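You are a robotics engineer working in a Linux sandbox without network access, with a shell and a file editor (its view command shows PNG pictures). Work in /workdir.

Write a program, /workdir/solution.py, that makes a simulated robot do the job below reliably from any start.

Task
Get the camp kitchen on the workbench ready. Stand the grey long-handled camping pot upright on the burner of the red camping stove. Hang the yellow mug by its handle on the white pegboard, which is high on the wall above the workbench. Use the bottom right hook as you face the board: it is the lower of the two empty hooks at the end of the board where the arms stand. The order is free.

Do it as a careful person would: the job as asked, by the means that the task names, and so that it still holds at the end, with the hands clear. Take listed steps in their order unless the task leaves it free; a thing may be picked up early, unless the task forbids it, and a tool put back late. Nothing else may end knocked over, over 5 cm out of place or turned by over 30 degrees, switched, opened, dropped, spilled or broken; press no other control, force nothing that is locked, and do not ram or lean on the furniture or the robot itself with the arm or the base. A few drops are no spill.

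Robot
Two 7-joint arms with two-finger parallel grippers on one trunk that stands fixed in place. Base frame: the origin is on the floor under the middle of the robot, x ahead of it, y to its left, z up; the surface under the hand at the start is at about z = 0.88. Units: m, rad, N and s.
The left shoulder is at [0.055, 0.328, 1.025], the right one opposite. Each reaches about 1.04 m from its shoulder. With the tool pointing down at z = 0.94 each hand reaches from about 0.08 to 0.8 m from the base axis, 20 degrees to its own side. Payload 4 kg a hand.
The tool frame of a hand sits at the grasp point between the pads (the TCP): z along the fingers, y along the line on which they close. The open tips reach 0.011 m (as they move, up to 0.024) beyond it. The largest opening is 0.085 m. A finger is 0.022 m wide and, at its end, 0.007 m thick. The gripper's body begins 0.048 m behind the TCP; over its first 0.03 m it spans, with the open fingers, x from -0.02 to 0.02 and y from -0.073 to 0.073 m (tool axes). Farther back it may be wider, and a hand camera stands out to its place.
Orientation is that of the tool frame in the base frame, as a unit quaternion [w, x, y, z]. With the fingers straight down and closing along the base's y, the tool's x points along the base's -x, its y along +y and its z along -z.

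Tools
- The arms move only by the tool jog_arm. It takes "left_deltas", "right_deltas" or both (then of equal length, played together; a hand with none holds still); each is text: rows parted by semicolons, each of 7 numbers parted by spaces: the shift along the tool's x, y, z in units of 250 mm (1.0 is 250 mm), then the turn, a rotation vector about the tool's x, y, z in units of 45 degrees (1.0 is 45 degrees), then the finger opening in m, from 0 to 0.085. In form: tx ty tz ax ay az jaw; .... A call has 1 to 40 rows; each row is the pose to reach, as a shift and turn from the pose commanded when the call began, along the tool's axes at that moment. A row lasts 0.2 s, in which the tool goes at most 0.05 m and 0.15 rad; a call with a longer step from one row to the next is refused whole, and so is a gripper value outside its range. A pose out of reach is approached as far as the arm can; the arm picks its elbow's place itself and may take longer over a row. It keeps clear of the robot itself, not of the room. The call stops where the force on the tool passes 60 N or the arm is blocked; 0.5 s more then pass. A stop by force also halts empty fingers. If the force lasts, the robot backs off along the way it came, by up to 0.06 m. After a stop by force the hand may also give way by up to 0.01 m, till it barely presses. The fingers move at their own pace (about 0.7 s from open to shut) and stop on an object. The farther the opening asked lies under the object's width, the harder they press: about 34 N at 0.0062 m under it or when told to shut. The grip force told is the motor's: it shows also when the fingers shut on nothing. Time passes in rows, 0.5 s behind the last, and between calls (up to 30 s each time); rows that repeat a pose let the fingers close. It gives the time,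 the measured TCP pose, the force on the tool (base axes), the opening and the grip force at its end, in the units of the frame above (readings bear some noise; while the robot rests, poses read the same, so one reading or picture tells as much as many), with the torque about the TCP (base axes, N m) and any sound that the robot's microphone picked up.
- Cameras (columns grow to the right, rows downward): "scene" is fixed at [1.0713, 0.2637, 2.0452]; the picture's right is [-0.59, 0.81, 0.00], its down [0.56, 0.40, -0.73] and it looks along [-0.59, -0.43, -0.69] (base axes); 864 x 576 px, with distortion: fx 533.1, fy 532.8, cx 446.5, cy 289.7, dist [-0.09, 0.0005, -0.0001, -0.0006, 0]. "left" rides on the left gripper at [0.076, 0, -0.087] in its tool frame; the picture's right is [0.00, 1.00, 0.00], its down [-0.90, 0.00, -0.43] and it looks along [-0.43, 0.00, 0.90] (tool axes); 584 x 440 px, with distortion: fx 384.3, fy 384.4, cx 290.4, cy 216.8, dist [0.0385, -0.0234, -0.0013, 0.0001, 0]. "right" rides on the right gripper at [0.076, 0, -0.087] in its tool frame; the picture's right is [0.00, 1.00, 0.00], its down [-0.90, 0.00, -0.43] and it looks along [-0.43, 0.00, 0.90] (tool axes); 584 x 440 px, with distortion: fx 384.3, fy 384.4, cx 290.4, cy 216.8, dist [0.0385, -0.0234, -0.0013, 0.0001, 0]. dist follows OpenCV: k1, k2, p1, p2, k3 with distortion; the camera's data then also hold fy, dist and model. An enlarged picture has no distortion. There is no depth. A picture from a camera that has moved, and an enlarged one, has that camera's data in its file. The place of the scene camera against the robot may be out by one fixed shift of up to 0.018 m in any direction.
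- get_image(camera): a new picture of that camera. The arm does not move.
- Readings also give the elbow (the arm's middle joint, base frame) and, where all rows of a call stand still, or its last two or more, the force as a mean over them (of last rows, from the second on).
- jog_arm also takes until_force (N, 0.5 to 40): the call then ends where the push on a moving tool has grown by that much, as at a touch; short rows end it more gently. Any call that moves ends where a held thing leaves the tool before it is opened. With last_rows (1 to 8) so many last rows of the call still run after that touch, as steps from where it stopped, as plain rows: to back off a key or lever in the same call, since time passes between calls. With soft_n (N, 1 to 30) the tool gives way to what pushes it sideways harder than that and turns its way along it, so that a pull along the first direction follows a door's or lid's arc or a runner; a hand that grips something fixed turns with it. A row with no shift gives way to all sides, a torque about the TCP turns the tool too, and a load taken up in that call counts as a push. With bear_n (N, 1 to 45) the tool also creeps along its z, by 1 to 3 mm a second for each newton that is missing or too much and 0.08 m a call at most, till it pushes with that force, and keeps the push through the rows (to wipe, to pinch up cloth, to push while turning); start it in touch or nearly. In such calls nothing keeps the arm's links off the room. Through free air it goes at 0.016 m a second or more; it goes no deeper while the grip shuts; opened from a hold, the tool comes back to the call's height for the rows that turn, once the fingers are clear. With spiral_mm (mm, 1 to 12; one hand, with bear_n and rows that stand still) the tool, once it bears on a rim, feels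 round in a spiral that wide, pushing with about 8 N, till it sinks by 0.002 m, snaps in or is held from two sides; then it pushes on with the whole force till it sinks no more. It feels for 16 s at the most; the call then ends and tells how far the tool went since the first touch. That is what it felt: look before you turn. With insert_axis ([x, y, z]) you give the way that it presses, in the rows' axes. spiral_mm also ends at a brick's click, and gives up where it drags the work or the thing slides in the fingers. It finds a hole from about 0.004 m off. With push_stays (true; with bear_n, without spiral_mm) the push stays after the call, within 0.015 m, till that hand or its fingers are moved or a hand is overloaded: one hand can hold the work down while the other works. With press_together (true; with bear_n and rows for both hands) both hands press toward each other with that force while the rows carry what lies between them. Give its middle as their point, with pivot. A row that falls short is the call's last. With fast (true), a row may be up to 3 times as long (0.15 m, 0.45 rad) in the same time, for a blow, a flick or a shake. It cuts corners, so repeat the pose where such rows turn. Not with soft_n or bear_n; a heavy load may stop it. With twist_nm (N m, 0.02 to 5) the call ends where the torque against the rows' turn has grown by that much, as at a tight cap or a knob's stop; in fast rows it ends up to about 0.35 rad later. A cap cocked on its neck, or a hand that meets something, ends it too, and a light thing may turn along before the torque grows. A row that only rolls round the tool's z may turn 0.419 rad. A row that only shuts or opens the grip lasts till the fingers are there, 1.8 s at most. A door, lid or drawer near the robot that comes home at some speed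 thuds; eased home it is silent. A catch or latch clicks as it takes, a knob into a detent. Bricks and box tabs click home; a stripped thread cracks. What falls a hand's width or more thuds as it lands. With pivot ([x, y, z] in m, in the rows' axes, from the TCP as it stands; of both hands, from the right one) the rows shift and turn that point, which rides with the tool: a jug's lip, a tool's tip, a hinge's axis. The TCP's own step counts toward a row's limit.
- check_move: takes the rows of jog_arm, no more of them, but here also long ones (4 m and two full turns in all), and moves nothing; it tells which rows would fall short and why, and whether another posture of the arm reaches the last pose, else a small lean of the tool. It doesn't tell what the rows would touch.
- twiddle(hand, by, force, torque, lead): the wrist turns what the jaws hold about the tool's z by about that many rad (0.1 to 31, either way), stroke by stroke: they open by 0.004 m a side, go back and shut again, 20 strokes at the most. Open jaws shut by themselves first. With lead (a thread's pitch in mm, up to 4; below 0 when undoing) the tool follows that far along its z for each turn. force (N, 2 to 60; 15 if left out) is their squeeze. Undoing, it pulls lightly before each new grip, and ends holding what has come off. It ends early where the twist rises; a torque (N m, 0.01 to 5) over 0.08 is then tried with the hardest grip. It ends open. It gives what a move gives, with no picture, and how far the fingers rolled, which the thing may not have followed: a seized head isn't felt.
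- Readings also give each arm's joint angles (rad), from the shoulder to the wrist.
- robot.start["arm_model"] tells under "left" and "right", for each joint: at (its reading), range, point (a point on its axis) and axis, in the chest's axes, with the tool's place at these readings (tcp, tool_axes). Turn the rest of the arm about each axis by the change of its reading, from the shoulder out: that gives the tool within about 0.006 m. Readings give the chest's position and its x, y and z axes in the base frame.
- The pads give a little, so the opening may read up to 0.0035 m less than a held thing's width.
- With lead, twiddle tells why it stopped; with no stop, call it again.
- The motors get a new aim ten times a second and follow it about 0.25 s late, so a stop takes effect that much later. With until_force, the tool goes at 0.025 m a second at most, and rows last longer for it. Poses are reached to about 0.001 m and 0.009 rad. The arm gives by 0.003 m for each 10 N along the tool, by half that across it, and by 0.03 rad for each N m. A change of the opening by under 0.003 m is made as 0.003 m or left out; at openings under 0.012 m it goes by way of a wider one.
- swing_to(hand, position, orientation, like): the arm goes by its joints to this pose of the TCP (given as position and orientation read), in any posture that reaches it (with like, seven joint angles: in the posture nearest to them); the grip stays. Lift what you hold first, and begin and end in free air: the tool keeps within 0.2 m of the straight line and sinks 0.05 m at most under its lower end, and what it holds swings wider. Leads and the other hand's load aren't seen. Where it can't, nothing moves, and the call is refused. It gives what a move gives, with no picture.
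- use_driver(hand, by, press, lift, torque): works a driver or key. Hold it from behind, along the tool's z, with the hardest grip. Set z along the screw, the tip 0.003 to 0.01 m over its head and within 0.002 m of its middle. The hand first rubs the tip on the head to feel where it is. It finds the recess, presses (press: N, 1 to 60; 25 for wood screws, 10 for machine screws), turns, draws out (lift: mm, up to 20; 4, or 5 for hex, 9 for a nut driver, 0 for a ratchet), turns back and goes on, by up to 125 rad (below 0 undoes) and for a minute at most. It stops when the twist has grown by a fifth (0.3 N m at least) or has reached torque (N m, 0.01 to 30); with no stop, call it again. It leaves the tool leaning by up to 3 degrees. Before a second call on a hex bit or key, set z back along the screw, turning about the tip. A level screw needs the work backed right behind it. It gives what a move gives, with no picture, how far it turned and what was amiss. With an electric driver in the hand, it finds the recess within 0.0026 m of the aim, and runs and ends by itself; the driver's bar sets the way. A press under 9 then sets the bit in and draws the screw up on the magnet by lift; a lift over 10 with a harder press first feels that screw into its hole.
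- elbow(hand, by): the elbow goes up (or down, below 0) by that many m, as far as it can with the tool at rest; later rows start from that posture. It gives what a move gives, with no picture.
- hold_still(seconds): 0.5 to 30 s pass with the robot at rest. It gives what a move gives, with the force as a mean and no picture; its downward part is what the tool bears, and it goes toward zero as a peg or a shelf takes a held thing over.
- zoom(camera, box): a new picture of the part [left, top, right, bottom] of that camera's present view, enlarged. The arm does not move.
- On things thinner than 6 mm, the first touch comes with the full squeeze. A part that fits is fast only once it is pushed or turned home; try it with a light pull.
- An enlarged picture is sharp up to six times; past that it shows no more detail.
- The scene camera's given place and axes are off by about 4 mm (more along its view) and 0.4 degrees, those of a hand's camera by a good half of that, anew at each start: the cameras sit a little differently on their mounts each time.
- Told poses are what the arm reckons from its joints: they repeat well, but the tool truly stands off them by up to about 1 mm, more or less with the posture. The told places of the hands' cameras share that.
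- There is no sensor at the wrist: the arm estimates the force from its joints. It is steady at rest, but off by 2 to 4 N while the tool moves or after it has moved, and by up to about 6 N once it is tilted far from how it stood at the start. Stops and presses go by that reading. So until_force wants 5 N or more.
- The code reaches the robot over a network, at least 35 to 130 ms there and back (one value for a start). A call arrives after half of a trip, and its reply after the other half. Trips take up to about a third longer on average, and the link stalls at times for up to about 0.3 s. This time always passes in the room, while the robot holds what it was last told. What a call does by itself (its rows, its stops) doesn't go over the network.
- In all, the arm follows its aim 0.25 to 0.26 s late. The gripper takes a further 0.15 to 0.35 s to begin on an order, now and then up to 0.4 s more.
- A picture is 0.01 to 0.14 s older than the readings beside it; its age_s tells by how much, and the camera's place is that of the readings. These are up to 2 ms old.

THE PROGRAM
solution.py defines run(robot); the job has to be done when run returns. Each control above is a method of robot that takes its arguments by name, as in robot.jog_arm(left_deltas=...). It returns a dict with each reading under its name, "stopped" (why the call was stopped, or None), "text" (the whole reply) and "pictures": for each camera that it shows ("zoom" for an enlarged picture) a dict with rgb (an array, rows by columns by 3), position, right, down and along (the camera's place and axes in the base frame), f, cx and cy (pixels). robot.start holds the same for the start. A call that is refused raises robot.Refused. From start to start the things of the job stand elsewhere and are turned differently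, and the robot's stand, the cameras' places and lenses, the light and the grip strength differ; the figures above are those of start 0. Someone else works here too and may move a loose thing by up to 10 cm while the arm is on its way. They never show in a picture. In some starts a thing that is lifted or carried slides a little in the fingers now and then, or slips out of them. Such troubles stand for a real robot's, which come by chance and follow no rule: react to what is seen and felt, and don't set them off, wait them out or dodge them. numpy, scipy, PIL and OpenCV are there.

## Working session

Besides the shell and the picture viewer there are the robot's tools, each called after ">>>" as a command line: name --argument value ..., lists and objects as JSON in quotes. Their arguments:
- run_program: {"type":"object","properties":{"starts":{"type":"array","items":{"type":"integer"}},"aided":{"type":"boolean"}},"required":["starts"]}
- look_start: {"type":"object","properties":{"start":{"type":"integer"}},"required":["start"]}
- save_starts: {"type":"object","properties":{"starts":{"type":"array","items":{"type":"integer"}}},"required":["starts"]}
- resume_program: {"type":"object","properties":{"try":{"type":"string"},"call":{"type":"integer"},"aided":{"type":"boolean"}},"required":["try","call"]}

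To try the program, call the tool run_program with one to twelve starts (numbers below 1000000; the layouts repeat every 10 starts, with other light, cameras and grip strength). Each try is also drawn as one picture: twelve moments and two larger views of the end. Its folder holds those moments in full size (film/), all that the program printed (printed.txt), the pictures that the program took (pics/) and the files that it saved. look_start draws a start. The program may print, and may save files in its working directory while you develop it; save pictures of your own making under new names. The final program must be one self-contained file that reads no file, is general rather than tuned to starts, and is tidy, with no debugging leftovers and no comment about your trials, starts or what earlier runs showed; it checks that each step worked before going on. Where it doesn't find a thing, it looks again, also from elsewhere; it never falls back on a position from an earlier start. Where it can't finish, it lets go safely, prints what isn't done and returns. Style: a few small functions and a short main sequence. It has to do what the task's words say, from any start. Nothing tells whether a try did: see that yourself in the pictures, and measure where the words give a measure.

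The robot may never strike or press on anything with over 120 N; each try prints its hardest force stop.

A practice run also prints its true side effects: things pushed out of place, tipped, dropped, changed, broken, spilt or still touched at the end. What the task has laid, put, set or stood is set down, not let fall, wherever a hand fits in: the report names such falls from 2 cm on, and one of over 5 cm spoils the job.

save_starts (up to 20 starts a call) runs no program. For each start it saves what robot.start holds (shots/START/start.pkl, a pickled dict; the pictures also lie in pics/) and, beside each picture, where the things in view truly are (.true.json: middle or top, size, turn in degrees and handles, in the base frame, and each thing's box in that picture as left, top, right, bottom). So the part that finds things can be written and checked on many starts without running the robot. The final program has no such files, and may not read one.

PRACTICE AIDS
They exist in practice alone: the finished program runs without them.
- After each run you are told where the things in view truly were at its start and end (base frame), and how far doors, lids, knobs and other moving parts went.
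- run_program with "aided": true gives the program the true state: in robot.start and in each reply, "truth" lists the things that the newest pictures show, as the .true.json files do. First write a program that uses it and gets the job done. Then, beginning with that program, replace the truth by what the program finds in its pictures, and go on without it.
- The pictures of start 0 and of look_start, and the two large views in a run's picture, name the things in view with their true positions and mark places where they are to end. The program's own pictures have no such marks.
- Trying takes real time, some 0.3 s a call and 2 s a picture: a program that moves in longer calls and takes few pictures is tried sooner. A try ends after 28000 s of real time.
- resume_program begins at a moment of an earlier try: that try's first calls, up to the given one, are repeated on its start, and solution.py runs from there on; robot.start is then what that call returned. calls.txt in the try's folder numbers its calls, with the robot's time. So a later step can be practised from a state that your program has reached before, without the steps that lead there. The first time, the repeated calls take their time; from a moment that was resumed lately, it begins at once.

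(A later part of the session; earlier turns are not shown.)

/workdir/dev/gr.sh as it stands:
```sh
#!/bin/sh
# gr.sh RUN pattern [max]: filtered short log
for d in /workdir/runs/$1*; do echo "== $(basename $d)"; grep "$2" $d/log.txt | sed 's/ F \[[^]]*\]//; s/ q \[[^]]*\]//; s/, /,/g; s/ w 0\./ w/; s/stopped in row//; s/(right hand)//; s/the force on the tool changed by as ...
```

>>> run_program --starts '[43,44,45,46,47,48]' --aided true

```text
start 43: the program ran to its end; ended at 316 s after 136 calls; force stops 0; side effects: none; picture: runs/026_start43/film.png
truly, at the start (base frame, m): camping pot middle [0.474, -0.12, 0.923], turned 110.0 degrees; butane table stove trivet top [0.565, -0.41, 0.983], turned 180.0 degrees; mug middle [0.83, -0.139, 0.936], turned -90.0 degrees; bottom right pegboard hook top [0.682, -0.571, 1.553], turned 180.0 degrees; butane table stove knob middle [0.405, -0.271, 0.918], turned to 0.0 degrees (shut 0.0, open 180.0); butane canister middle [0.403, -0.41, 0.922], turned 180.0 degrees; butane table stove canister lock middle [0.383, -0.472, 0.936], slid to 0.0 (shut 0.0, open 0.016); felt pads drawer middle [0.331, -0.562, 1.278], slid to 0.0 (shut 0.0, open 0.105); chalk drawer middle [0.434, -0.562, 1.278], slid to 0.0 (shut 0.0, open 0.105); butane table stove middle [0.52, -0.41, 0.931], turned 180.0 degrees; shims drawer middle [0.228, -0.562, 1.278], slid to 0.0 (shut 0.0, open 0.105); rivets drawer middle [0.331, -0.562, 1.346], slid to 0.0 (shut 0.0, open 0.105); eyelets drawer middle [0.434, -0.562, 1.346], slid to 0.0 (shut 0.0, open 0.105); cotters drawer middle [0.228, -0.562, 1.346], slid to 0.0 (shut 0.0, open 0.105); empty seltzer can middle [0.63, -0.16, 0.941], turned -20.0 degrees;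 wire nuts drawer middle [0.331, -0.562, 1.414], slid to 0.0 (shut 0.0, open 0.105)
truly, at the end (base frame, m): camping pot middle [0.508, -0.399, 1.026], turned -100.0 degrees; butane table stove trivet top [0.565, -0.41, 0.983], turned 180.0 degrees; mug middle [0.687, -0.565, 1.509], turned -133.0 degrees; bottom right pegboard hook top [0.682, -0.571, 1.553], turned 180.0 degrees; can crusher lever middle [0.781, -0.329, 1.231], turned to 88.0 degrees (shut 0.0, open 88.0); chalk drawer middle [0.434, -0.562, 1.278], slid to 0.0 (shut 0.0, open 0.105); eyelets drawer middle [0.434, -0.562, 1.346], slid to 0.0 (shut 0.0, open 0.105); fuses drawer middle [0.434, -0.562, 1.414], slid to 0.0 (shut 0.0, open 0.105); can crusher ram middle [0.8, -0.25, 1.108], slid to 0.115 (shut 0.0, open 0.115); felt pads drawer middle [0.331, -0.562, 1.278], slid to 0.0 (shut 0.0, open 0.105); rivets drawer middle [0.331, -0.562, 1.346], slid to 0.0 (shut 0.0, open 0.105); screws drawer middle [0.434, -0.562, 1.482], slid to 0.0 (shut 0.0, open 0.105); wire nuts drawer middle [0.331, -0.562, 1.414], slid to 0.0 (shut 0.0, open 0.105); butane table stove middle [0.52, -0.41, 0.931], turned 180.0 degrees; braces drawer middle [0.434, -0.562, 1.55], slid to 0.0 (shut 0.0, open 0.105); anchors drawer middle [0.331, -0.562, 1.482], slid to 0.0 (shut 0.0, open 0.105)
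truly, parts that move: butane table stove knob turns from 0 (shut) to 180 (open) degrees: 0 at the start, 0 to 0 on the way, 0 at the end; butane table stove canister lock slides from 0 (shut) to 16 (open) mm: 0 at the start, 0 to 0 on the way, 0 at the end; felt pads drawer slides from 0 (shut) to 105 (open) mm: 0 at the start, 0 to 0 on the way, 0 at the end; chalk drawer slides from 0 (shut) to 105 (open) mm: 0 at the start, 0 to 0 on the way, 0 at the end; shims drawer slides from 0 (shut) to 105 (open) mm: 0 at the start, 0 to 0 on the way, 0 at the end; rivets drawer slides from 0 (shut) to 105 (open) mm: 0 at the start, 0 to 0 on the way, 0 at the end; eyelets drawer slides from 0 (shut) to 105 (open) mm: 0 at the start, 0 to 0 on the way, 0 at the end; cotters drawer slides from 0 (shut) to 105 (open) mm: 0 at the start, 0 to 0 on the way, 0 at the end

start 44: the program ran to its end; ended at 465 s after 206 calls; force stops 0; side effects: none; picture: runs/026_start44/film.png
truly, at the start (base frame, m): camping pot middle [0.424, -0.12, 0.923], turned 110.0 degrees; butane table stove trivet top [0.515, -0.41, 0.983], turned 180.0 degrees; mug middle [0.78, -0.139, 0.936], turned -90.0 degrees; bottom right pegboard hook top [0.632, -0.571, 1.553], turned 180.0 degrees; butane table stove knob middle [0.355, -0.271, 0.918], turned to 0.0 degrees (shut 0.0, open 180.0); butane canister middle [0.353, -0.41, 0.922], turned 180.0 degrees; butane table stove canister lock middle [0.333, -0.472, 0.936], slid to 0.0 (shut 0.0, open 0.016); butane table stove middle [0.47, -0.41, 0.931], turned 180.0 degrees; chalk drawer middle [0.384, -0.562, 1.278], slid to 0.0 (shut 0.0, open 0.105); felt pads drawer middle [0.281, -0.562, 1.278], slid to 0.0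 (shut 0.0, open 0.105); eyelets drawer middle [0.384, -0.562, 1.346], slid to 0.0 (shut 0.0, open 0.105); rivets drawer middle [0.281, -0.562, 1.346], slid to 0.0 (shut 0.0, open 0.105); empty seltzer can middle [0.58, -0.16, 0.941], turned -20.0 degrees; fuses drawer middle [0.384, -0.562, 1.414], slid to 0.0 (shut 0.0, open 0.105); cotters drawer middle [0.178, -0.562, 1.346], slid to 0.0 (shut 0.0, open 0.105); can crusher lever middle [0.731, -0.329, 1.231], turned to 88.0 degrees (shut 0.0, open 88.0)
truly, at the end (base frame, m): camping pot middle [0.458, -0.397, 1.026], turned -100.0 degrees; butane table stove trivet top [0.515, -0.41, 0.983], turned 180.0 degrees; mug middle [0.636, -0.563, 1.509], turned -175.0 degrees; bottom right pegboard hook top [0.632, -0.571, 1.553], turned 180.0 degrees; can crusher lever middle [0.731, -0.329, 1.231], turned to 88.0 degrees (shut 0.0, open 88.0); fuses drawer middle [0.384, -0.562, 1.414], slid to 0.0 (shut 0.0, open 0.105); rivets drawer middle [0.281, -0.562, 1.346], slid to 0.0 (shut 0.0, open 0.105); can crusher ram middle [0.75, -0.25, 1.108], slid to 0.115 (shut 0.0, open 0.115); screws drawer middle [0.384, -0.562, 1.482], slid to 0.0 (shut 0.0, open 0.105); wire nuts drawer middle [0.281, -0.562, 1.414], slid to 0.0 (shut 0.0, open 0.105); butane table stove middle [0.47, -0.41, 0.931], turned 180.0 degrees; braces drawer middle [0.384, -0.562, 1.55], slid to 0.0 (shut 0.0, open 0.105); anchors drawer middle [0.281, -0.562, 1.482], slid to 0.0 (shut 0.0, open 0.105); shims drawer middle [0.178, -0.562, 1.278], slid to 0.0 (shut 0.0, open 0.105); butane canister middle [0.353, -0.41, 0.922], turned 180.0 degrees; cotters drawer middle [0.178, -0.562, 1.346], slid to 0.0 (shut 0.0, open 0.105)
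truly, parts that move: butane table stove knob turns from 0 (shut) to 180 (open) degrees: 0 at the start, 0 to 0 on the way, 0 at the end; butane table stove canister lock slides from 0 (shut) to 16 (open) mm: 0 at the start, 0 to 0 on the way, 0 at the end; chalk drawer slides from 0 (shut) to 105 (open) mm: 0 at the start, 0 to 0 on the way, 0 at the end; felt pads drawer slides from 0 (shut) to 105 (open) mm: 0 at the start, 0 to 0 on the way, 0 at the end; eyelets drawer slides from 0 (shut) to 105 (open) mm: 0 at the start, 0 to 0 on the way, 0 at the end; rivets drawer slides from 0 (shut) to 105 (open) mm: 0 at the start, 0 to 0 on the way, 0 at the end; fuses drawer slides from 0 (shut) to 105 (open) mm: 0 at the start, 0 to 0 on the way, 0 at the end; cotters drawer slides from 0 (shut) to 105 (open) mm: 0 at the start, 0 to 0 on the way, 0 at the end
Setback, standing the pot on the burner: it slid in the fingers
Setback, hanging the mug: it slid in the fingers
Setback, hanging the mug: it slipped out of the fingers

start 45: the program ran to its end; ended at 191 s after 91 calls; force stops 0; side effects: none; picture: runs/026_start45/film.png
truly, at the start (base frame, m): camping pot middle [0.474, -0.22, 0.923], turned 110.0 degrees; butane table stove trivet top [0.565, -0.51, 0.983], turned 180.0 degrees; mug middle [0.83, -0.239, 0.936], turned -90.0 degrees; bottom right pegboard hook top [0.682, -0.671, 1.553], turned 180.0 degrees; butane table stove knob middle [0.405, -0.371, 0.918], turned to 0.0 degrees (shut 0.0, open 180.0); butane canister middle [0.403, -0.51, 0.922], turned 180.0 degrees; butane table stove canister lock middle [0.383, -0.572, 0.936], slid to 0.0 (shut 0.0, open 0.016); butane table stove middle [0.52, -0.51,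 0.931], turned 180.0 degrees; empty seltzer can middle [0.63, -0.26, 0.941], turned -20.0 degrees; empty seltzer can middle [0.63, -0.18, 0.941], turned -90.0 degrees; felt pads drawer middle [0.331, -0.662, 1.278], slid to 0.0 (shut 0.0, open 0.105); chalk drawer middle [0.434, -0.662, 1.278], slid to 0.0 (shut 0.0, open 0.105); shims drawer middle [0.228, -0.662, 1.278], slid to 0.0 (shut 0.0, open 0.105); rivets drawer middle [0.331, -0.662, 1.346], slid to 0.0 (shut 0.0, open 0.105); eyelets drawer middle [0.434, -0.662, 1.346], slid to 0.0 (shut 0.0, open 0.105); cotters drawer middle [0.228, -0.662, 1.346], slid to 0.0 (shut 0.0, open 0.105)
truly, at the end (base frame, m): camping pot middle [0.526, -0.467, 1.026], turned -140.0 degrees; mug middle [0.83, -0.239, 0.936], turned -90.0 degrees; bottom right pegboard hook top [0.682, -0.671, 1.553], turned 180.0 degrees; butane table stove knob middle [0.405, -0.371, 0.918], turned to 0.0 degrees (shut 0.0, open 180.0); butane canister middle [0.403, -0.51, 0.922], turned 180.0 degrees; butane table stove canister lock middle [0.383, -0.572, 0.936], slid to 0.0 (shut 0.0, open 0.016); felt pads drawer middle [0.331, -0.662, 1.278], slid to 0.0 (shut 0.0, open 0.105); butane table stove middle [0.52, -0.51, 0.931], turned 180.0 degrees; shims drawer middle [0.228, -0.662, 1.278], slid to 0.0 (shut 0.0, open 0.105); chalk drawer middle [0.434, -0.662, 1.278], slid to 0.0 (shut 0.0, open 0.105); empty seltzer can middle [0.63, -0.26, 0.941], turned -20.0 degrees; rivets drawer middle [0.331, -0.662, 1.346], slid to 0.0 (shut 0.0, open 0.105); cotters drawer middle [0.228, -0.662, 1.346], slid to 0.0 (shut 0.0, open 0.105); odd keys drawer middle [0.125, -0.662, 1.278], slid to 0.0 (shut 0.0, open 0.105); eyelets drawer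 middle [0.434, -0.662, 1.346], slid to 0.0 (shut 0.0, open 0.105); empty seltzer can middle [0.63, -0.18, 0.941], turned -90.0 degrees
truly, parts that move: butane table stove knob turns from 0 (shut) to 180 (open) degrees: 0 at the start, 0 to 0 on the way, 0 at the end; butane table stove canister lock slides from 0 (shut) to 16 (open) mm: 0 at the start, 0 to 0 on the way, 0 at the end; felt pads drawer slides from 0 (shut) to 105 (open) mm: 0 at the start, 0 to 0 on the way, 0 at the end; chalk drawer slides from 0 (shut) to 105 (open) mm: 0 at the start, 0 to 0 on the way, 0 at the end; shims drawer slides from 0 (shut) to 105 (open) mm: 0 at the start, 0 to 0 on the way, 0 at the end; rivets drawer slides from 0 (shut) to 105 (open) mm: 0 at the start, 0 to 0 on the way, 0 at the end; eyelets drawer slides from 0 (shut) to 105 (open) mm: 0 at the start, 0 to 0 on the way, 0 at the end; cotters drawer slides from 0 (shut) to 105 (open) mm: 0 at the start, 0 to 0 on the way, 0 at the end
Setback, standing the pot on the burner: the arm did not get there
Setback, standing the pot on the burner: something is in the hand's way
NOT DONE, standing the pot on the burner: it was not to be seen on the bench
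NOT DONE, hanging the mug: that needs the hook, and the room where the pot stood

start 46: the program ran to its end; ended at 337 s after 137 calls; force stops 0; side effects: none; picture: runs/026_start46/film.png
truly, at the start (base frame, m): camping pot middle [0.424, -0.12, 0.923], turned 110.0 degrees; butane table stove trivet top [0.515, -0.41, 0.983], turned 180.0 degrees; mug middle [0.78, -0.139, 0.936], turned -90.0 degrees; bottom right pegboard hook top [0.632, -0.571, 1.553], turned 180.0 degrees; butane table stove knob middle [0.355, -0.271, 0.918], turned to 0.0 degrees (shut 0.0, open 180.0); butane canister middle [0.353, -0.41, 0.922], turned 180.0 degrees; butane table stove canister lock middle [0.333, -0.472, 0.936], slid to 0.0 (shut 0.0, open 0.016); butane table stove middle [0.47, -0.41, 0.931], turned 180.0 degrees; chalk drawer middle [0.384, -0.562, 1.278], slid to 0.0 (shut 0.0, open 0.105); felt pads drawer middle [0.281, -0.562, 1.278], slid to 0.0 (shut 0.0, open 0.105); eyelets drawer middle [0.384, -0.562, 1.346], slid to 0.0 (shut 0.0, open 0.105); rivets drawer middle [0.281, -0.562, 1.346], slid to 0.0 (shut 0.0, open 0.105); empty seltzer can middle [0.58, -0.16, 0.941], turned -20.0 degrees; shims drawer middle [0.178, -0.562, 1.278], slid to 0.0 (shut 0.0, open 0.105); fuses drawer middle [0.384, -0.562, 1.414], slid to 0.0 (shut 0.0, open 0.105); cotters drawer middle [0.178, -0.562, 1.346], slid to 0.0 (shut 0.0, open 0.105)
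truly, at the end (base frame, m): camping pot middle [0.457, -0.399, 1.026], turned -100.0 degrees; butane table stove trivet top [0.515, -0.41, 0.983], turned 180.0 degrees; mug middle [0.636, -0.567, 1.509], turned -173.0 degrees; bottom right pegboard hook top [0.632, -0.571, 1.553], turned 180.0 degrees; chalk drawer middle [0.384, -0.562, 1.278], slid to 0.0 (shut 0.0, open 0.105); eyelets drawer middle [0.384, -0.562, 1.346], slid to 0.0 (shut 0.0, open 0.105); fuses drawer middle [0.384, -0.562, 1.414], slid to 0.0 (shut 0.0, open 0.105); felt pads drawer middle [0.281, -0.562, 1.278], slid to 0.0 (shut 0.0, open 0.105); rivets drawer middle [0.281, -0.562, 1.346], slid to 0.0 (shut 0.0, open 0.105); can crusher lever middle [0.731, -0.329, 1.231], turned to 88.0 degrees (shut 0.0, open 88.0); wire nuts drawer middle [0.281, -0.562, 1.414], slid to 0.0 (shut 0.0, open 0.105); screws drawer middle [0.384, -0.562, 1.482], slid to 0.0 (shut 0.0, open 0.105); shims drawer middle [0.178, -0.562, 1.278], slid to 0.0 (shut 0.0, open 0.105); anchors drawer middle [0.281, -0.562, 1.482], slid to 0.0 (shut 0.0, open 0.105); cotters drawer middle [0.178, -0.562, 1.346], slid to 0.0 (shut 0.0, open 0.105); braces drawer middle [0.384, -0.562, 1.55], slid to 0.0 (shut 0.0, open 0.105)
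truly, parts that move: butane table stove knob turns from 0 (shut) to 180 (open) degrees: 0 at the start, 0 to 0 on the way, 0 at the end; butane table stove canister lock slides from 0 (shut) to 16 (open) mm: 0 at the start, 0 to 0 on the way, 0 at the end; chalk drawer slides from 0 (shut) to 105 (open) mm: 0 at the start, 0 to 0 on the way, 0 at the end; felt pads drawer slides from 0 (shut) to 105 (open) mm: 0 at the start, 0 to 0 on the way, 0 at the end; eyelets drawer slides from 0 (shut) to 105 (open) mm: 0 at the start, 0 to 0 on the way, 0 at the end; rivets drawer slides from 0 (shut) to 105 (open) mm: 0 at the start, 0 to 0 on the way, 0 at the end; shims drawer slides from 0 (shut) to 105 (open) mm: 0 at the start, 0 to 0 on the way, 0 at the end; fuses drawer slides from 0 (shut) to 105 (open) mm: 0 at the start, 0 to 0 on the way, 0 at the end

start 47: the program ran to its end; ended at 326 s after 137 calls; force stops 0; side effects: none; picture: runs/026_start47/film.png
truly, at the start (base frame, m): camping pot middle [0.474, -0.17, 0.923], turned 110.0 degrees; butane table stove trivet top [0.565, -0.46, 0.983], turned 180.0 degrees; mug middle [0.83, -0.189, 0.936], turned -90.0 degrees; bottom right pegboard hook top [0.682, -0.621, 1.553], turned 180.0 degrees; butane table stove knob middle [0.405, -0.321, 0.918], turned to 0.0 degrees (shut 0.0, open 180.0); butane canister middle [0.403, -0.46, 0.922], turned 180.0 degrees; butane table stove canister lock middle [0.383, -0.522, 0.936], slid to 0.0 (shut 0.0, open 0.016); butane table stove middle [0.52, -0.46, 0.931], turned 180.0 degrees; felt pads drawer middle [0.331, -0.612, 1.278], slid to 0.0 (shut 0.0, open 0.105); chalk drawer middle [0.434, -0.612, 1.278], slid to 0.0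 (shut 0.0, open 0.105); empty seltzer can middle [0.63, -0.21, 0.941], turned -20.0 degrees; shims drawer middle [0.228, -0.612, 1.278], slid to 0.0 (shut 0.0, open 0.105); rivets drawer middle [0.331, -0.612, 1.346], slid to 0.0 (shut 0.0, open 0.105); eyelets drawer middle [0.434, -0.612, 1.346], slid to 0.0 (shut 0.0, open 0.105); empty seltzer can middle [0.63, -0.13, 0.941], turned -90.0 degrees; wire nuts drawer middle [0.331, -0.612, 1.414], slid to 0.0 (shut 0.0, open 0.105)
truly, at the end (base frame, m): camping pot middle [0.506, -0.45, 1.026], turned -100.0 degrees; butane table stove trivet top [0.565, -0.46, 0.983], turned 180.0 degrees; mug middle [0.686, -0.615, 1.509], turned -169.0 degrees; bottom right pegboard hook top [0.682, -0.621, 1.553], turned 180.0 degrees; chalk drawer middle [0.434, -0.612, 1.278], slid to 0.0 (shut 0.0, open 0.105); eyelets drawer middle [0.434, -0.612, 1.346], slid to 0.0 (shut 0.0, open 0.105); felt pads drawer middle [0.331, -0.612, 1.278], slid to 0.0 (shut 0.0, open 0.105); rivets drawer middle [0.331, -0.612, 1.346], slid to 0.0 (shut 0.0, open 0.105); fuses drawer middle [0.434, -0.612, 1.414], slid to 0.0 (shut 0.0, open 0.105); wire nuts drawer middle [0.331, -0.612, 1.414], slid to 0.0 (shut 0.0, open 0.105); shims drawer middle [0.228, -0.612, 1.278], slid to 0.0 (shut 0.0, open 0.105); butane table stove knob middle [0.405, -0.321, 0.918], turned to 0.0 degrees (shut 0.0, open 180.0); butane canister middle [0.403, -0.46, 0.922], turned 180.0 degrees; can crusher lever middle [0.781, -0.379, 1.231], turned to 88.0 degrees (shut 0.0, open 88.0); butane table stove canister lock middle [0.383, -0.522, 0.936], slid to 0.0 (shut 0.0, open 0.016); cotters drawer middle [0.228, -0.612, 1.346], slid to 0.0 (shut 0.0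, open 0.105)
truly, parts that move: butane table stove knob turns from 0 (shut) to 180 (open) degrees: 0 at the start, 0 to 0 on the way, 0 at the end; butane table stove canister lock slides from 0 (shut) to 16 (open) mm: 0 at the start, 0 to 0 on the way, 0 at the end; felt pads drawer slides from 0 (shut) to 105 (open) mm: 0 at the start, 0 to 0 on the way, 0 at the end; chalk drawer slides from 0 (shut) to 105 (open) mm: 0 at the start, 0 to 0 on the way, 0 at the end; shims drawer slides from 0 (shut) to 105 (open) mm: 0 at the start, 0 to 0 on the way, 0 at the end; rivets drawer slides from 0 (shut) to 105 (open) mm: 0 at the start, 0 to 0 on the way, 0 at the end; eyelets drawer slides from 0 (shut) to 105 (open) mm: 0 at the start, 0 to 0 on the way, 0 at the end; wire nuts drawer slides from 0 (shut) to 105 (open) mm: 0 at the start, 0 to 0 on the way, 0 at the end

start 48: the program ran to its end; ended at 392 s after 159 calls; force stops 0; side effects: none; picture: runs/026_start48/film.png
truly, at the start (base frame, m): camping pot middle [0.424, -0.12, 0.923], turned 110.0 degrees; butane table stove trivet top [0.515, -0.41, 0.983], turned 180.0 degrees; mug middle [0.78, -0.139, 0.936], turned -90.0 degrees; bottom right pegboard hook top [0.632, -0.571, 1.553], turned 180.0 degrees; butane table stove knob middle [0.355, -0.271, 0.918], turned to 0.0 degrees (shut 0.0, open 180.0); butane canister middle [0.353, -0.41, 0.922], turned 180.0 degrees; butane table stove canister lock middle [0.333, -0.472, 0.936], slid to 0.0 (shut 0.0, open 0.016); butane table stove middle [0.47, -0.41, 0.931], turned 180.0 degrees; chalk drawer middle [0.384, -0.562, 1.278], slid to 0.0 (shut 0.0, open 0.105); felt pads drawer middle [0.281, -0.562, 1.278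], slid to 0.0 (shut 0.0, open 0.105); eyelets drawer middle [0.384, -0.562, 1.346], slid to 0.0 (shut 0.0, open 0.105); rivets drawer middle [0.281, -0.562, 1.346], slid to 0.0 (shut 0.0, open 0.105); empty seltzer can middle [0.58, -0.16, 0.941], turned -20.0 degrees; fuses drawer middle [0.384, -0.562, 1.414], slid to 0.0 (shut 0.0, open 0.105); cotters drawer middle [0.178, -0.562, 1.346], slid to 0.0 (shut 0.0, open 0.105); can crusher lever middle [0.731, -0.329, 1.231], turned to 88.0 degrees (shut 0.0, open 88.0)
truly, at the end (base frame, m): camping pot middle [0.46, -0.399, 1.026], turned -100.0 degrees; butane table stove trivet top [0.515, -0.411, 0.983], turned 180.0 degrees; mug middle [0.636, -0.565, 1.509], turned -171.0 degrees; bottom right pegboard hook top [0.632, -0.571, 1.553], turned 180.0 degrees; chalk drawer middle [0.384, -0.562, 1.278], slid to 0.0 (shut 0.0, open 0.105); eyelets drawer middle [0.384, -0.562, 1.346], slid to 0.0 (shut 0.0, open 0.105); fuses drawer middle [0.384, -0.562, 1.414], slid to 0.0 (shut 0.0, open 0.105); felt pads drawer middle [0.281, -0.562, 1.278], slid to 0.0 (shut 0.0, open 0.105); rivets drawer middle [0.281, -0.562, 1.346], slid to 0.0 (shut 0.0, open 0.105); can crusher lever middle [0.731, -0.329, 1.231], turned to 88.0 degrees (shut 0.0, open 88.0); wire nuts drawer middle [0.281, -0.562, 1.414], slid to 0.0 (shut 0.0, open 0.105); screws drawer middle [0.384, -0.562, 1.482], slid to 0.0 (shut 0.0, open 0.105); anchors drawer middle [0.281, -0.562, 1.482], slid to 0.0 (shut 0.0, open 0.105); cotters drawer middle [0.178, -0.562, 1.346], slid to 0.0 (shut 0.0, open 0.105); butane table stove middle [0.47, -0.411, 0.931], turned 180.0 degrees; braces drawer middle [0.384, -0.562, 1.55], slid to 0.0 (shut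 0.0, open 0.105)
truly, parts that move: butane table stove knob turns from 0 (shut) to 180 (open) degrees: 0 at the start, 0 to 0 on the way, 0 at the end; butane table stove canister lock slides from 0 (shut) to 16 (open) mm: 0 at the start, 0 to 0 on the way, 0 at the end; chalk drawer slides from 0 (shut) to 105 (open) mm: 0 at the start, 0 to 0 on the way, 0 at the end; felt pads drawer slides from 0 (shut) to 105 (open) mm: 0 at the start, 0 to 0 on the way, 0 at the end; eyelets drawer slides from 0 (shut) to 105 (open) mm: 0 at the start, 0 to 0 on the way, 0 at the end; rivets drawer slides from 0 (shut) to 105 (open) mm: 0 at the start, 0 to 0 on the way, 0 at the end; fuses drawer slides from 0 (shut) to 105 (open) mm: 0 at the start, 0 to 0 on the way, 0 at the end; cotters drawer slides from 0 (shut) to 105 (open) mm: 0 at the start, 0 to 0 on the way, 0 at the end
Setback, hanging the mug: it is not where it was
```

```bash
cd /workdir; ls runs | tail -8; ls runs/026_start45 runs/026_start45/pics | head -80; W=200 sh dev/gr.sh 026_start45 "." 140
```

```text
025_start3
025_start42
026_start43
026_start44
026_start45
026_start46
026_start47
026_start48
runs/026_start45:
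01_find_hook_look.pkl
02_find_hook_look.pkl
03_find_hook_measure_hook.pkl
04_find_hook_measure_hook.pkl
05_find_hook_measure_hook.pkl
06_find_hook_measure_hook.pkl
07_locate_hunches.pkl
08_locate_look.pkl
09_locate_look.pkl
10_locate_hunches.pkl
11_locate_look.pkl
12_locate_look.pkl
13_take_look.pkl
14_take_look.pkl
15_check_grip_grip_now.pkl
16_locate_look.pkl
17_locate_look.pkl
18_locate_hunches.pkl
19_locate_look.pkl
20_locate_look.pkl
21_locate_look.pkl
22_locate_look.pkl
23_locate_look.pkl
24_locate_hunches.pkl
25_locate_look.pkl
26_locate_look.pkl
27_locate_look.pkl
28_locate_look.pkl
29_locate_look.pkl
30_locate_look.pkl
31_locate_look.pkl
calls.txt
film
film.png
log.txt
pics
printed.txt
solution.py

runs/026_start45/pics:
000_left.json
000_left.png
000_right.json
000_right.png
000_scene.json
000_scene.png
007_right.json
007_right.png
010_right.json
010_right.png
013_right.json
013_right.png
014_zoom.json
014_zoom.png
017_right.json
017_right.png
018_zoom.json
018_zoom.png
022_scene.json
022_scene.png
025_right.json
025_right.png
027_right.json
027_right.png
028_scene.json
028_scene.png
030_right.json
030_right.png
033_right.json
033_right.png
039_right.json
039_right.png
041_right.json
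041_right.png
047_right.json
047_right.png
062_right.json
062_right.png
065_right.json
== 026_start45
#1 t9 find_hook swing (.450 -.250 1.1500 y-0 t180) w0851 e-.14 pot[.474,-.22,.923] y11.0 t0  
#2 t15 find_hook swing (.519 -.249 1.2001 y120 t130) w0851 e-.08 pot[.474,-.22,.923] y11.0 t0  
   REFUSED swing_to ['find_hook','swing'] it found no way there; nothing moved
#3 t19 swing glide (.540 -.299 1.3804 y28 t73) w0851 e.07 pot[.474,-.22,.923] y11.0 t0  
#4 pic 01 find_hook look pot[.474,-.22,.923] y11.0 t0 
#5 t23 find_hook swing (.579 -.380 1.4705 y19 t77) w0851 e-.09 pot[.474,-.22,.923] y11.0 t0  
#6 pic 02 find_hook look pot[.474,-.22,.923] y11.0 t0 
#7 t28 measure_hook swing (.637 -.544 1.5578 y30 t92) w0851 e-.21 pot[.474,-.22,.923] y11.0 t0  
#8 pic 03 find_hook measure_hook pot[.474,-.22,.923] y11.0 t0 
#9 pic 04 find_hook measure_hook pot[.474,-.22,.923] y11.0 t0 
   REFUSED swing_to ['measure_hook','swing'] it found no way there; nothing moved
#10 t32 swing glide (.637 -.563 1.4865 y26 t63) w0851 e-.09 pot[.474,-.22,.923] y11.0 t0  
#11 pic 05 find_hook measure_hook pot[.474,-.22,.923] y11.0 t0 
#12 pic 06 find_hook measure_hook pot[.474,-.22,.923] y11.0 t0 
#13 t36 measure_hook swing (.589 -.432 1.4334 y27 t68) w0851 e-.09 pot[.474,-.22,.923] y11.0 t0  
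#14 t38 measure_hook swing (.539 -.299 1.3801 y29 t73) w0851 e-.07 pot[.474,-.22,.923] y11.0 t0  
refine in calibrate -> (-.002 .001 -.000 y0 t0) .53
refine in measure_hook -> (.680 -.632 1.5671 y-1 t0) .55
#15 pic 07 locate hunches pot[.474,-.22,.923] y11.0 t0 
#16 t44 locate swing (.422 -.233 1.1794 y-35 t165) w0851 e-.14 pot[.474,-.22,.923] y11.0 t0  
#17 pic 08 locate look pot[.474,-.22,.923] y11.0 t0 
recognise in locate -> (.419 -.240 .879 y20 t0) .41
#18 t49 locate swing (.421 -.249 1.1790 y-80 t165) w0851 e-.12 pot[.474,-.22,.923] y11.0 t0  
#19 pic 09 locate look pot[.474,-.22,.923] y11.0 t0 
recognise in locate -> (.418 -.240 .878 y20 t0) .40
#20 pic 10 locate hunches pot[.474,-.22,.923] y11.0 t0 
#21 t54 locate swing (.541 -.400 1.1590 y-80 t135) w0851 e-.10 pot[.474,-.22,.923] y11.0 t0  
#22 pic 11 locate look pot[.474,-.22,.923] y11.0 t0 
recognise in locate -> (.562 -.512 .979 y-0 t0) .56
#23 t60 locate swing (.449 -.250 1.1504 y0 t180) w0851 e-.14 pot[.474,-.22,.923] y11.0 t0  
#24 pic 12 locate look pot[.474,-.22,.923] y11.0 t0 
recognise in locate -> (.562 -.512 .980 y-120 t0) .54
plan in stand_pot -> (.053 .038 .057 y-54 t180) (.562 -.512 .980 y130 t0)
#25 t62 open glide (.449 -.250 1.1502 y0 t180) w0401 e-.14 pot[.474,-.22,.923] y11.0 t0  
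#26 t65 take swing (.456 -.185 1.1198 y-34 t180) w0401 e-.11 pot[.474,-.22,.923] y11.0 t0  
#27 t71 take glide (.455 -.185 .995 y-34 t180) w0401 e-.07 pot[.474,-.22,.923] y11.0 t0  
#28 pic 13 take look pot[.474,-.22,.923] y11.0 t0 
refine in take -> (.419 -.240 .878 y20 t0) .52
#29 t72 take glide (.456 -.186 .971 y-34 t180) w0401 e-.07 pot[.474,-.22,.923] y11.0 t0  
#30 pic 14 take look pot[.474,-.22,.923] y11.0 t0 
refine in take -> (.419 -.240 .878 y20 t0) .49
#31 t74 take glide (.455 -.185 .935 y-34 t180) w0401 e-.06 pot[.474,-.22,.923] y11.0 t0  
#32 t76 shut glide (.455 -.186 .937 y-34 t179) w0029 e-.06 pot[.475,-.219,.924] y11.0 t1  
#33 t77 take glide (.456 -.185 .951 y-34 t180) w0029 e-.06 pot[.475,-.218,.938] y11.0 t4  
#34 t80 carry glide (.372 -.187 1.0722 y21 t180) w0029 e-.19 pot[.41,-.19,1.052] y165.0 t4  
#35 pic 15 check_grip grip_now pot[.41,-.19,1.052] y165.0 t4 
refine in grip_now -> (-.015 .066 .056 y-55 t168) .27
refine in grip_now -> (-.015 .066 .057 y-55 t168) .27
grip_now in check_grip -> (.055 .035 .059 y-54 t168)
#36 t84 carry glide (.499 -.495 1.0711 y76 t180) w0029 e-.28 pot[.525,-.466,1.049] y-14.0 t3  
#37 t85 set_down glide (.499 -.496 1.0735 y76 t180) w0029 e-.28 pot[.525,-.467,1.051] y-14.0 t4  
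#38 t88 set_down glide (.499 -.496 1.0521 y76 t179) w0029 e-.28 pot[.525,-.467,1.03] y-14.0 t2  STOP  10 : touch
#39 t89 set_down glide (.498 -.495 1.0499 y76 t179) w0029 e-.27 pot[.525,-.466,1.028] y-14.0 t1  STOP  3 : touch
#40 t90 set_down glide (.498 -.496 1.0503 y77 t179) w0029 e-.27 pot[.524,-.466,1.028] y-139.0 t2  STOP  2 : touch
#41 t91 open glide (.498 -.495 1.0503 y76 t180) w0401 e-.28  
#42 t93 let_go glide (.498 -.496 1.1099 y76 t180) w0401 e-.28  
#43 t94 let_go glide (.499 -.496 1.1202 y76 t180) w0401 e-.29  
#44 t95 open glide (.499 -.496 1.1198 y76 t180) w0851 e-.29  
#45 t105 locate swing (.544 -.408 1.2530 y-80 t134) w0851 e-.13  
#46 pic 16 locate look 
recognise in locate -> (.559 -.511 .979 y130 t0) .64
#47 t112 locate swing (.450 -.250 1.1505 y0 t180) w0851 e-.14  
#48 pic 17 locate look 
recognise in locate -> (.526 -.464 .917 y122 t33) .27
#49 pic 18 locate hunches 
#50 t118 locate swing (.598 -.324 1.1353 y-32 t146) w0851 e-.10  
#51 t121 locate swing (.738 -.380 1.1251 y-79 t115) w0832 e-.11  
  !! the arm did not get there
#52 t122 open glide (.738 -.380 1.1251 y-79 t115) w0832 e-.11  
#53 t124 let_go glide (.737 -.344 1.1451 y-80 t115) w0851 e-.14  
#54 t125 let_go glide (.725 -.327 1.1505 y-79 t114) w0851 e-.10  
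#55 t126 open glide (.725 -.327 1.1506 y-79 t115) w0851 e-.10  
#56 t128 locate swing (.543 -.408 1.2539 y-80 t134) w0851 e-.13  
#57 pic 19 locate look 
recognise in locate -> (.559 -.510 .980 y130 t0) .63
#58 t134 locate swing (.450 -.249 1.1498 y0 t180) w0851 e-.14  
#59 pic 20 locate look 
recognise in locate -> (.552 -.542 .954 y136 t26) .34
refine in follow_burner -> (.562 -.512 .980 y-121 t0) .35
plan in stand_pot -> (.053 .038 .057 y126 t165) (.562 -.512 .980 y170 t0)
#60 t138 open glide (.450 -.249 1.1500 y0 t180) w0401 e-.14  
#61 t144 take swing (.524 -.478 1.1200 y-91 t141) w0401 e-.18  
#62 t147 take glide (.523 -.478 1.0694 y-91 t141) w0401 e-.17  STOP  6 : touch
  !! something is in the hand's way
#63 t147 open glide (.523 -.478 1.0697 y-91 t141) w0401 e-.17  
#64 t149 let_go glide (.542 -.445 1.1159 y-91 t141) w0401 e-.17  
#65 t150 let_go glide (.541 -.445 1.1195 y-91 t141) w0401 e-.17  
#66 t152 open glide (.541 -.445 1.1197 y-91 t141) w0851 e-.17  
#67 t154 locate swing (.556 -.409 1.2179 y-80 t133) w0851 e-.12  
#68 pic 21 locate look 
recognise in locate -> (.560 -.511 .980 y130 t0) .65
#69 t160 locate swing (.450 -.250 1.1503 y0 t180) w0851 e-.14  
#70 pic 22 locate look 
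recognise in locate -> (.509 -.496 .912 y123 t31) .35
#71 t168 locate swing (.544 -.408 1.1549 y-80 t134) w0851 e-.10  
#72 pic 23 locate look 
recognise in locate -> (.616 -.348 1.0108 y80 t0) .11
#73 pic 24 locate hunches 
#74 t170 locate swing (.405 -.385 1.1738 y-80 t145) w0851 e-.11  
#75 pic 25 locate look 
recognise in locate -> (.618 -.348 .967 y149 t0) .09
#76 t173 locate swing (.427 -.205 1.1196 y-35 t165) w0851 e-.11  
#77 pic 26 locate look 
recognise in locate -> (.386 -.331 .987 y117 t0) .06
#78 t176 locate swing (.538 -.354 1.1199 y-80 t145) w0851 e-.10  
#79 pic 27 locate look 
recognise in locate -> (.563 -.511 .981 y60 t0) .16
#80 t179 locate swing (.534 -.348 1.1198 y-80 t114) w0851 e-.03  
#81 pic 28 locate look 
recognise in locate -> (.562 -.511 .982 y120 t0) .16
#82 t181 locate swing (.590 -.222 1.1198 y-55 t126) w0851 e-.05  
#83 t183 locate swing (.645 -.097 1.1199 y-35 t138) w0851 e-.04  
#84 pic 29 locate look 
recognise in locate -> (.747 -.404 .984 y15 t0) .04
#85 t186 locate swing (.525 .016 1.1201 y-35 t155) w0851 e-.04  
#86 pic 30 locate look 
recognise in locate -> (.659 -.058 .980 y-120 t0) .00
#87 t189 locate swing (.416 -.170 1.1197 y-35 t160) w0851 e-.11  
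#88 t191 locate swing (.307 -.355 1.1198 y-35 t165) w0851 e-.13  
#89 pic 31 locate look 
recognise in locate -> (.381 -.346 .986 y98 t0) .03
PRINT NOT DONE,standing the pot on the burner: it was not to be seen on the bench
PRINT NOT DONE,hanging the mug: that needs the hook,and the room where the pot stood
```

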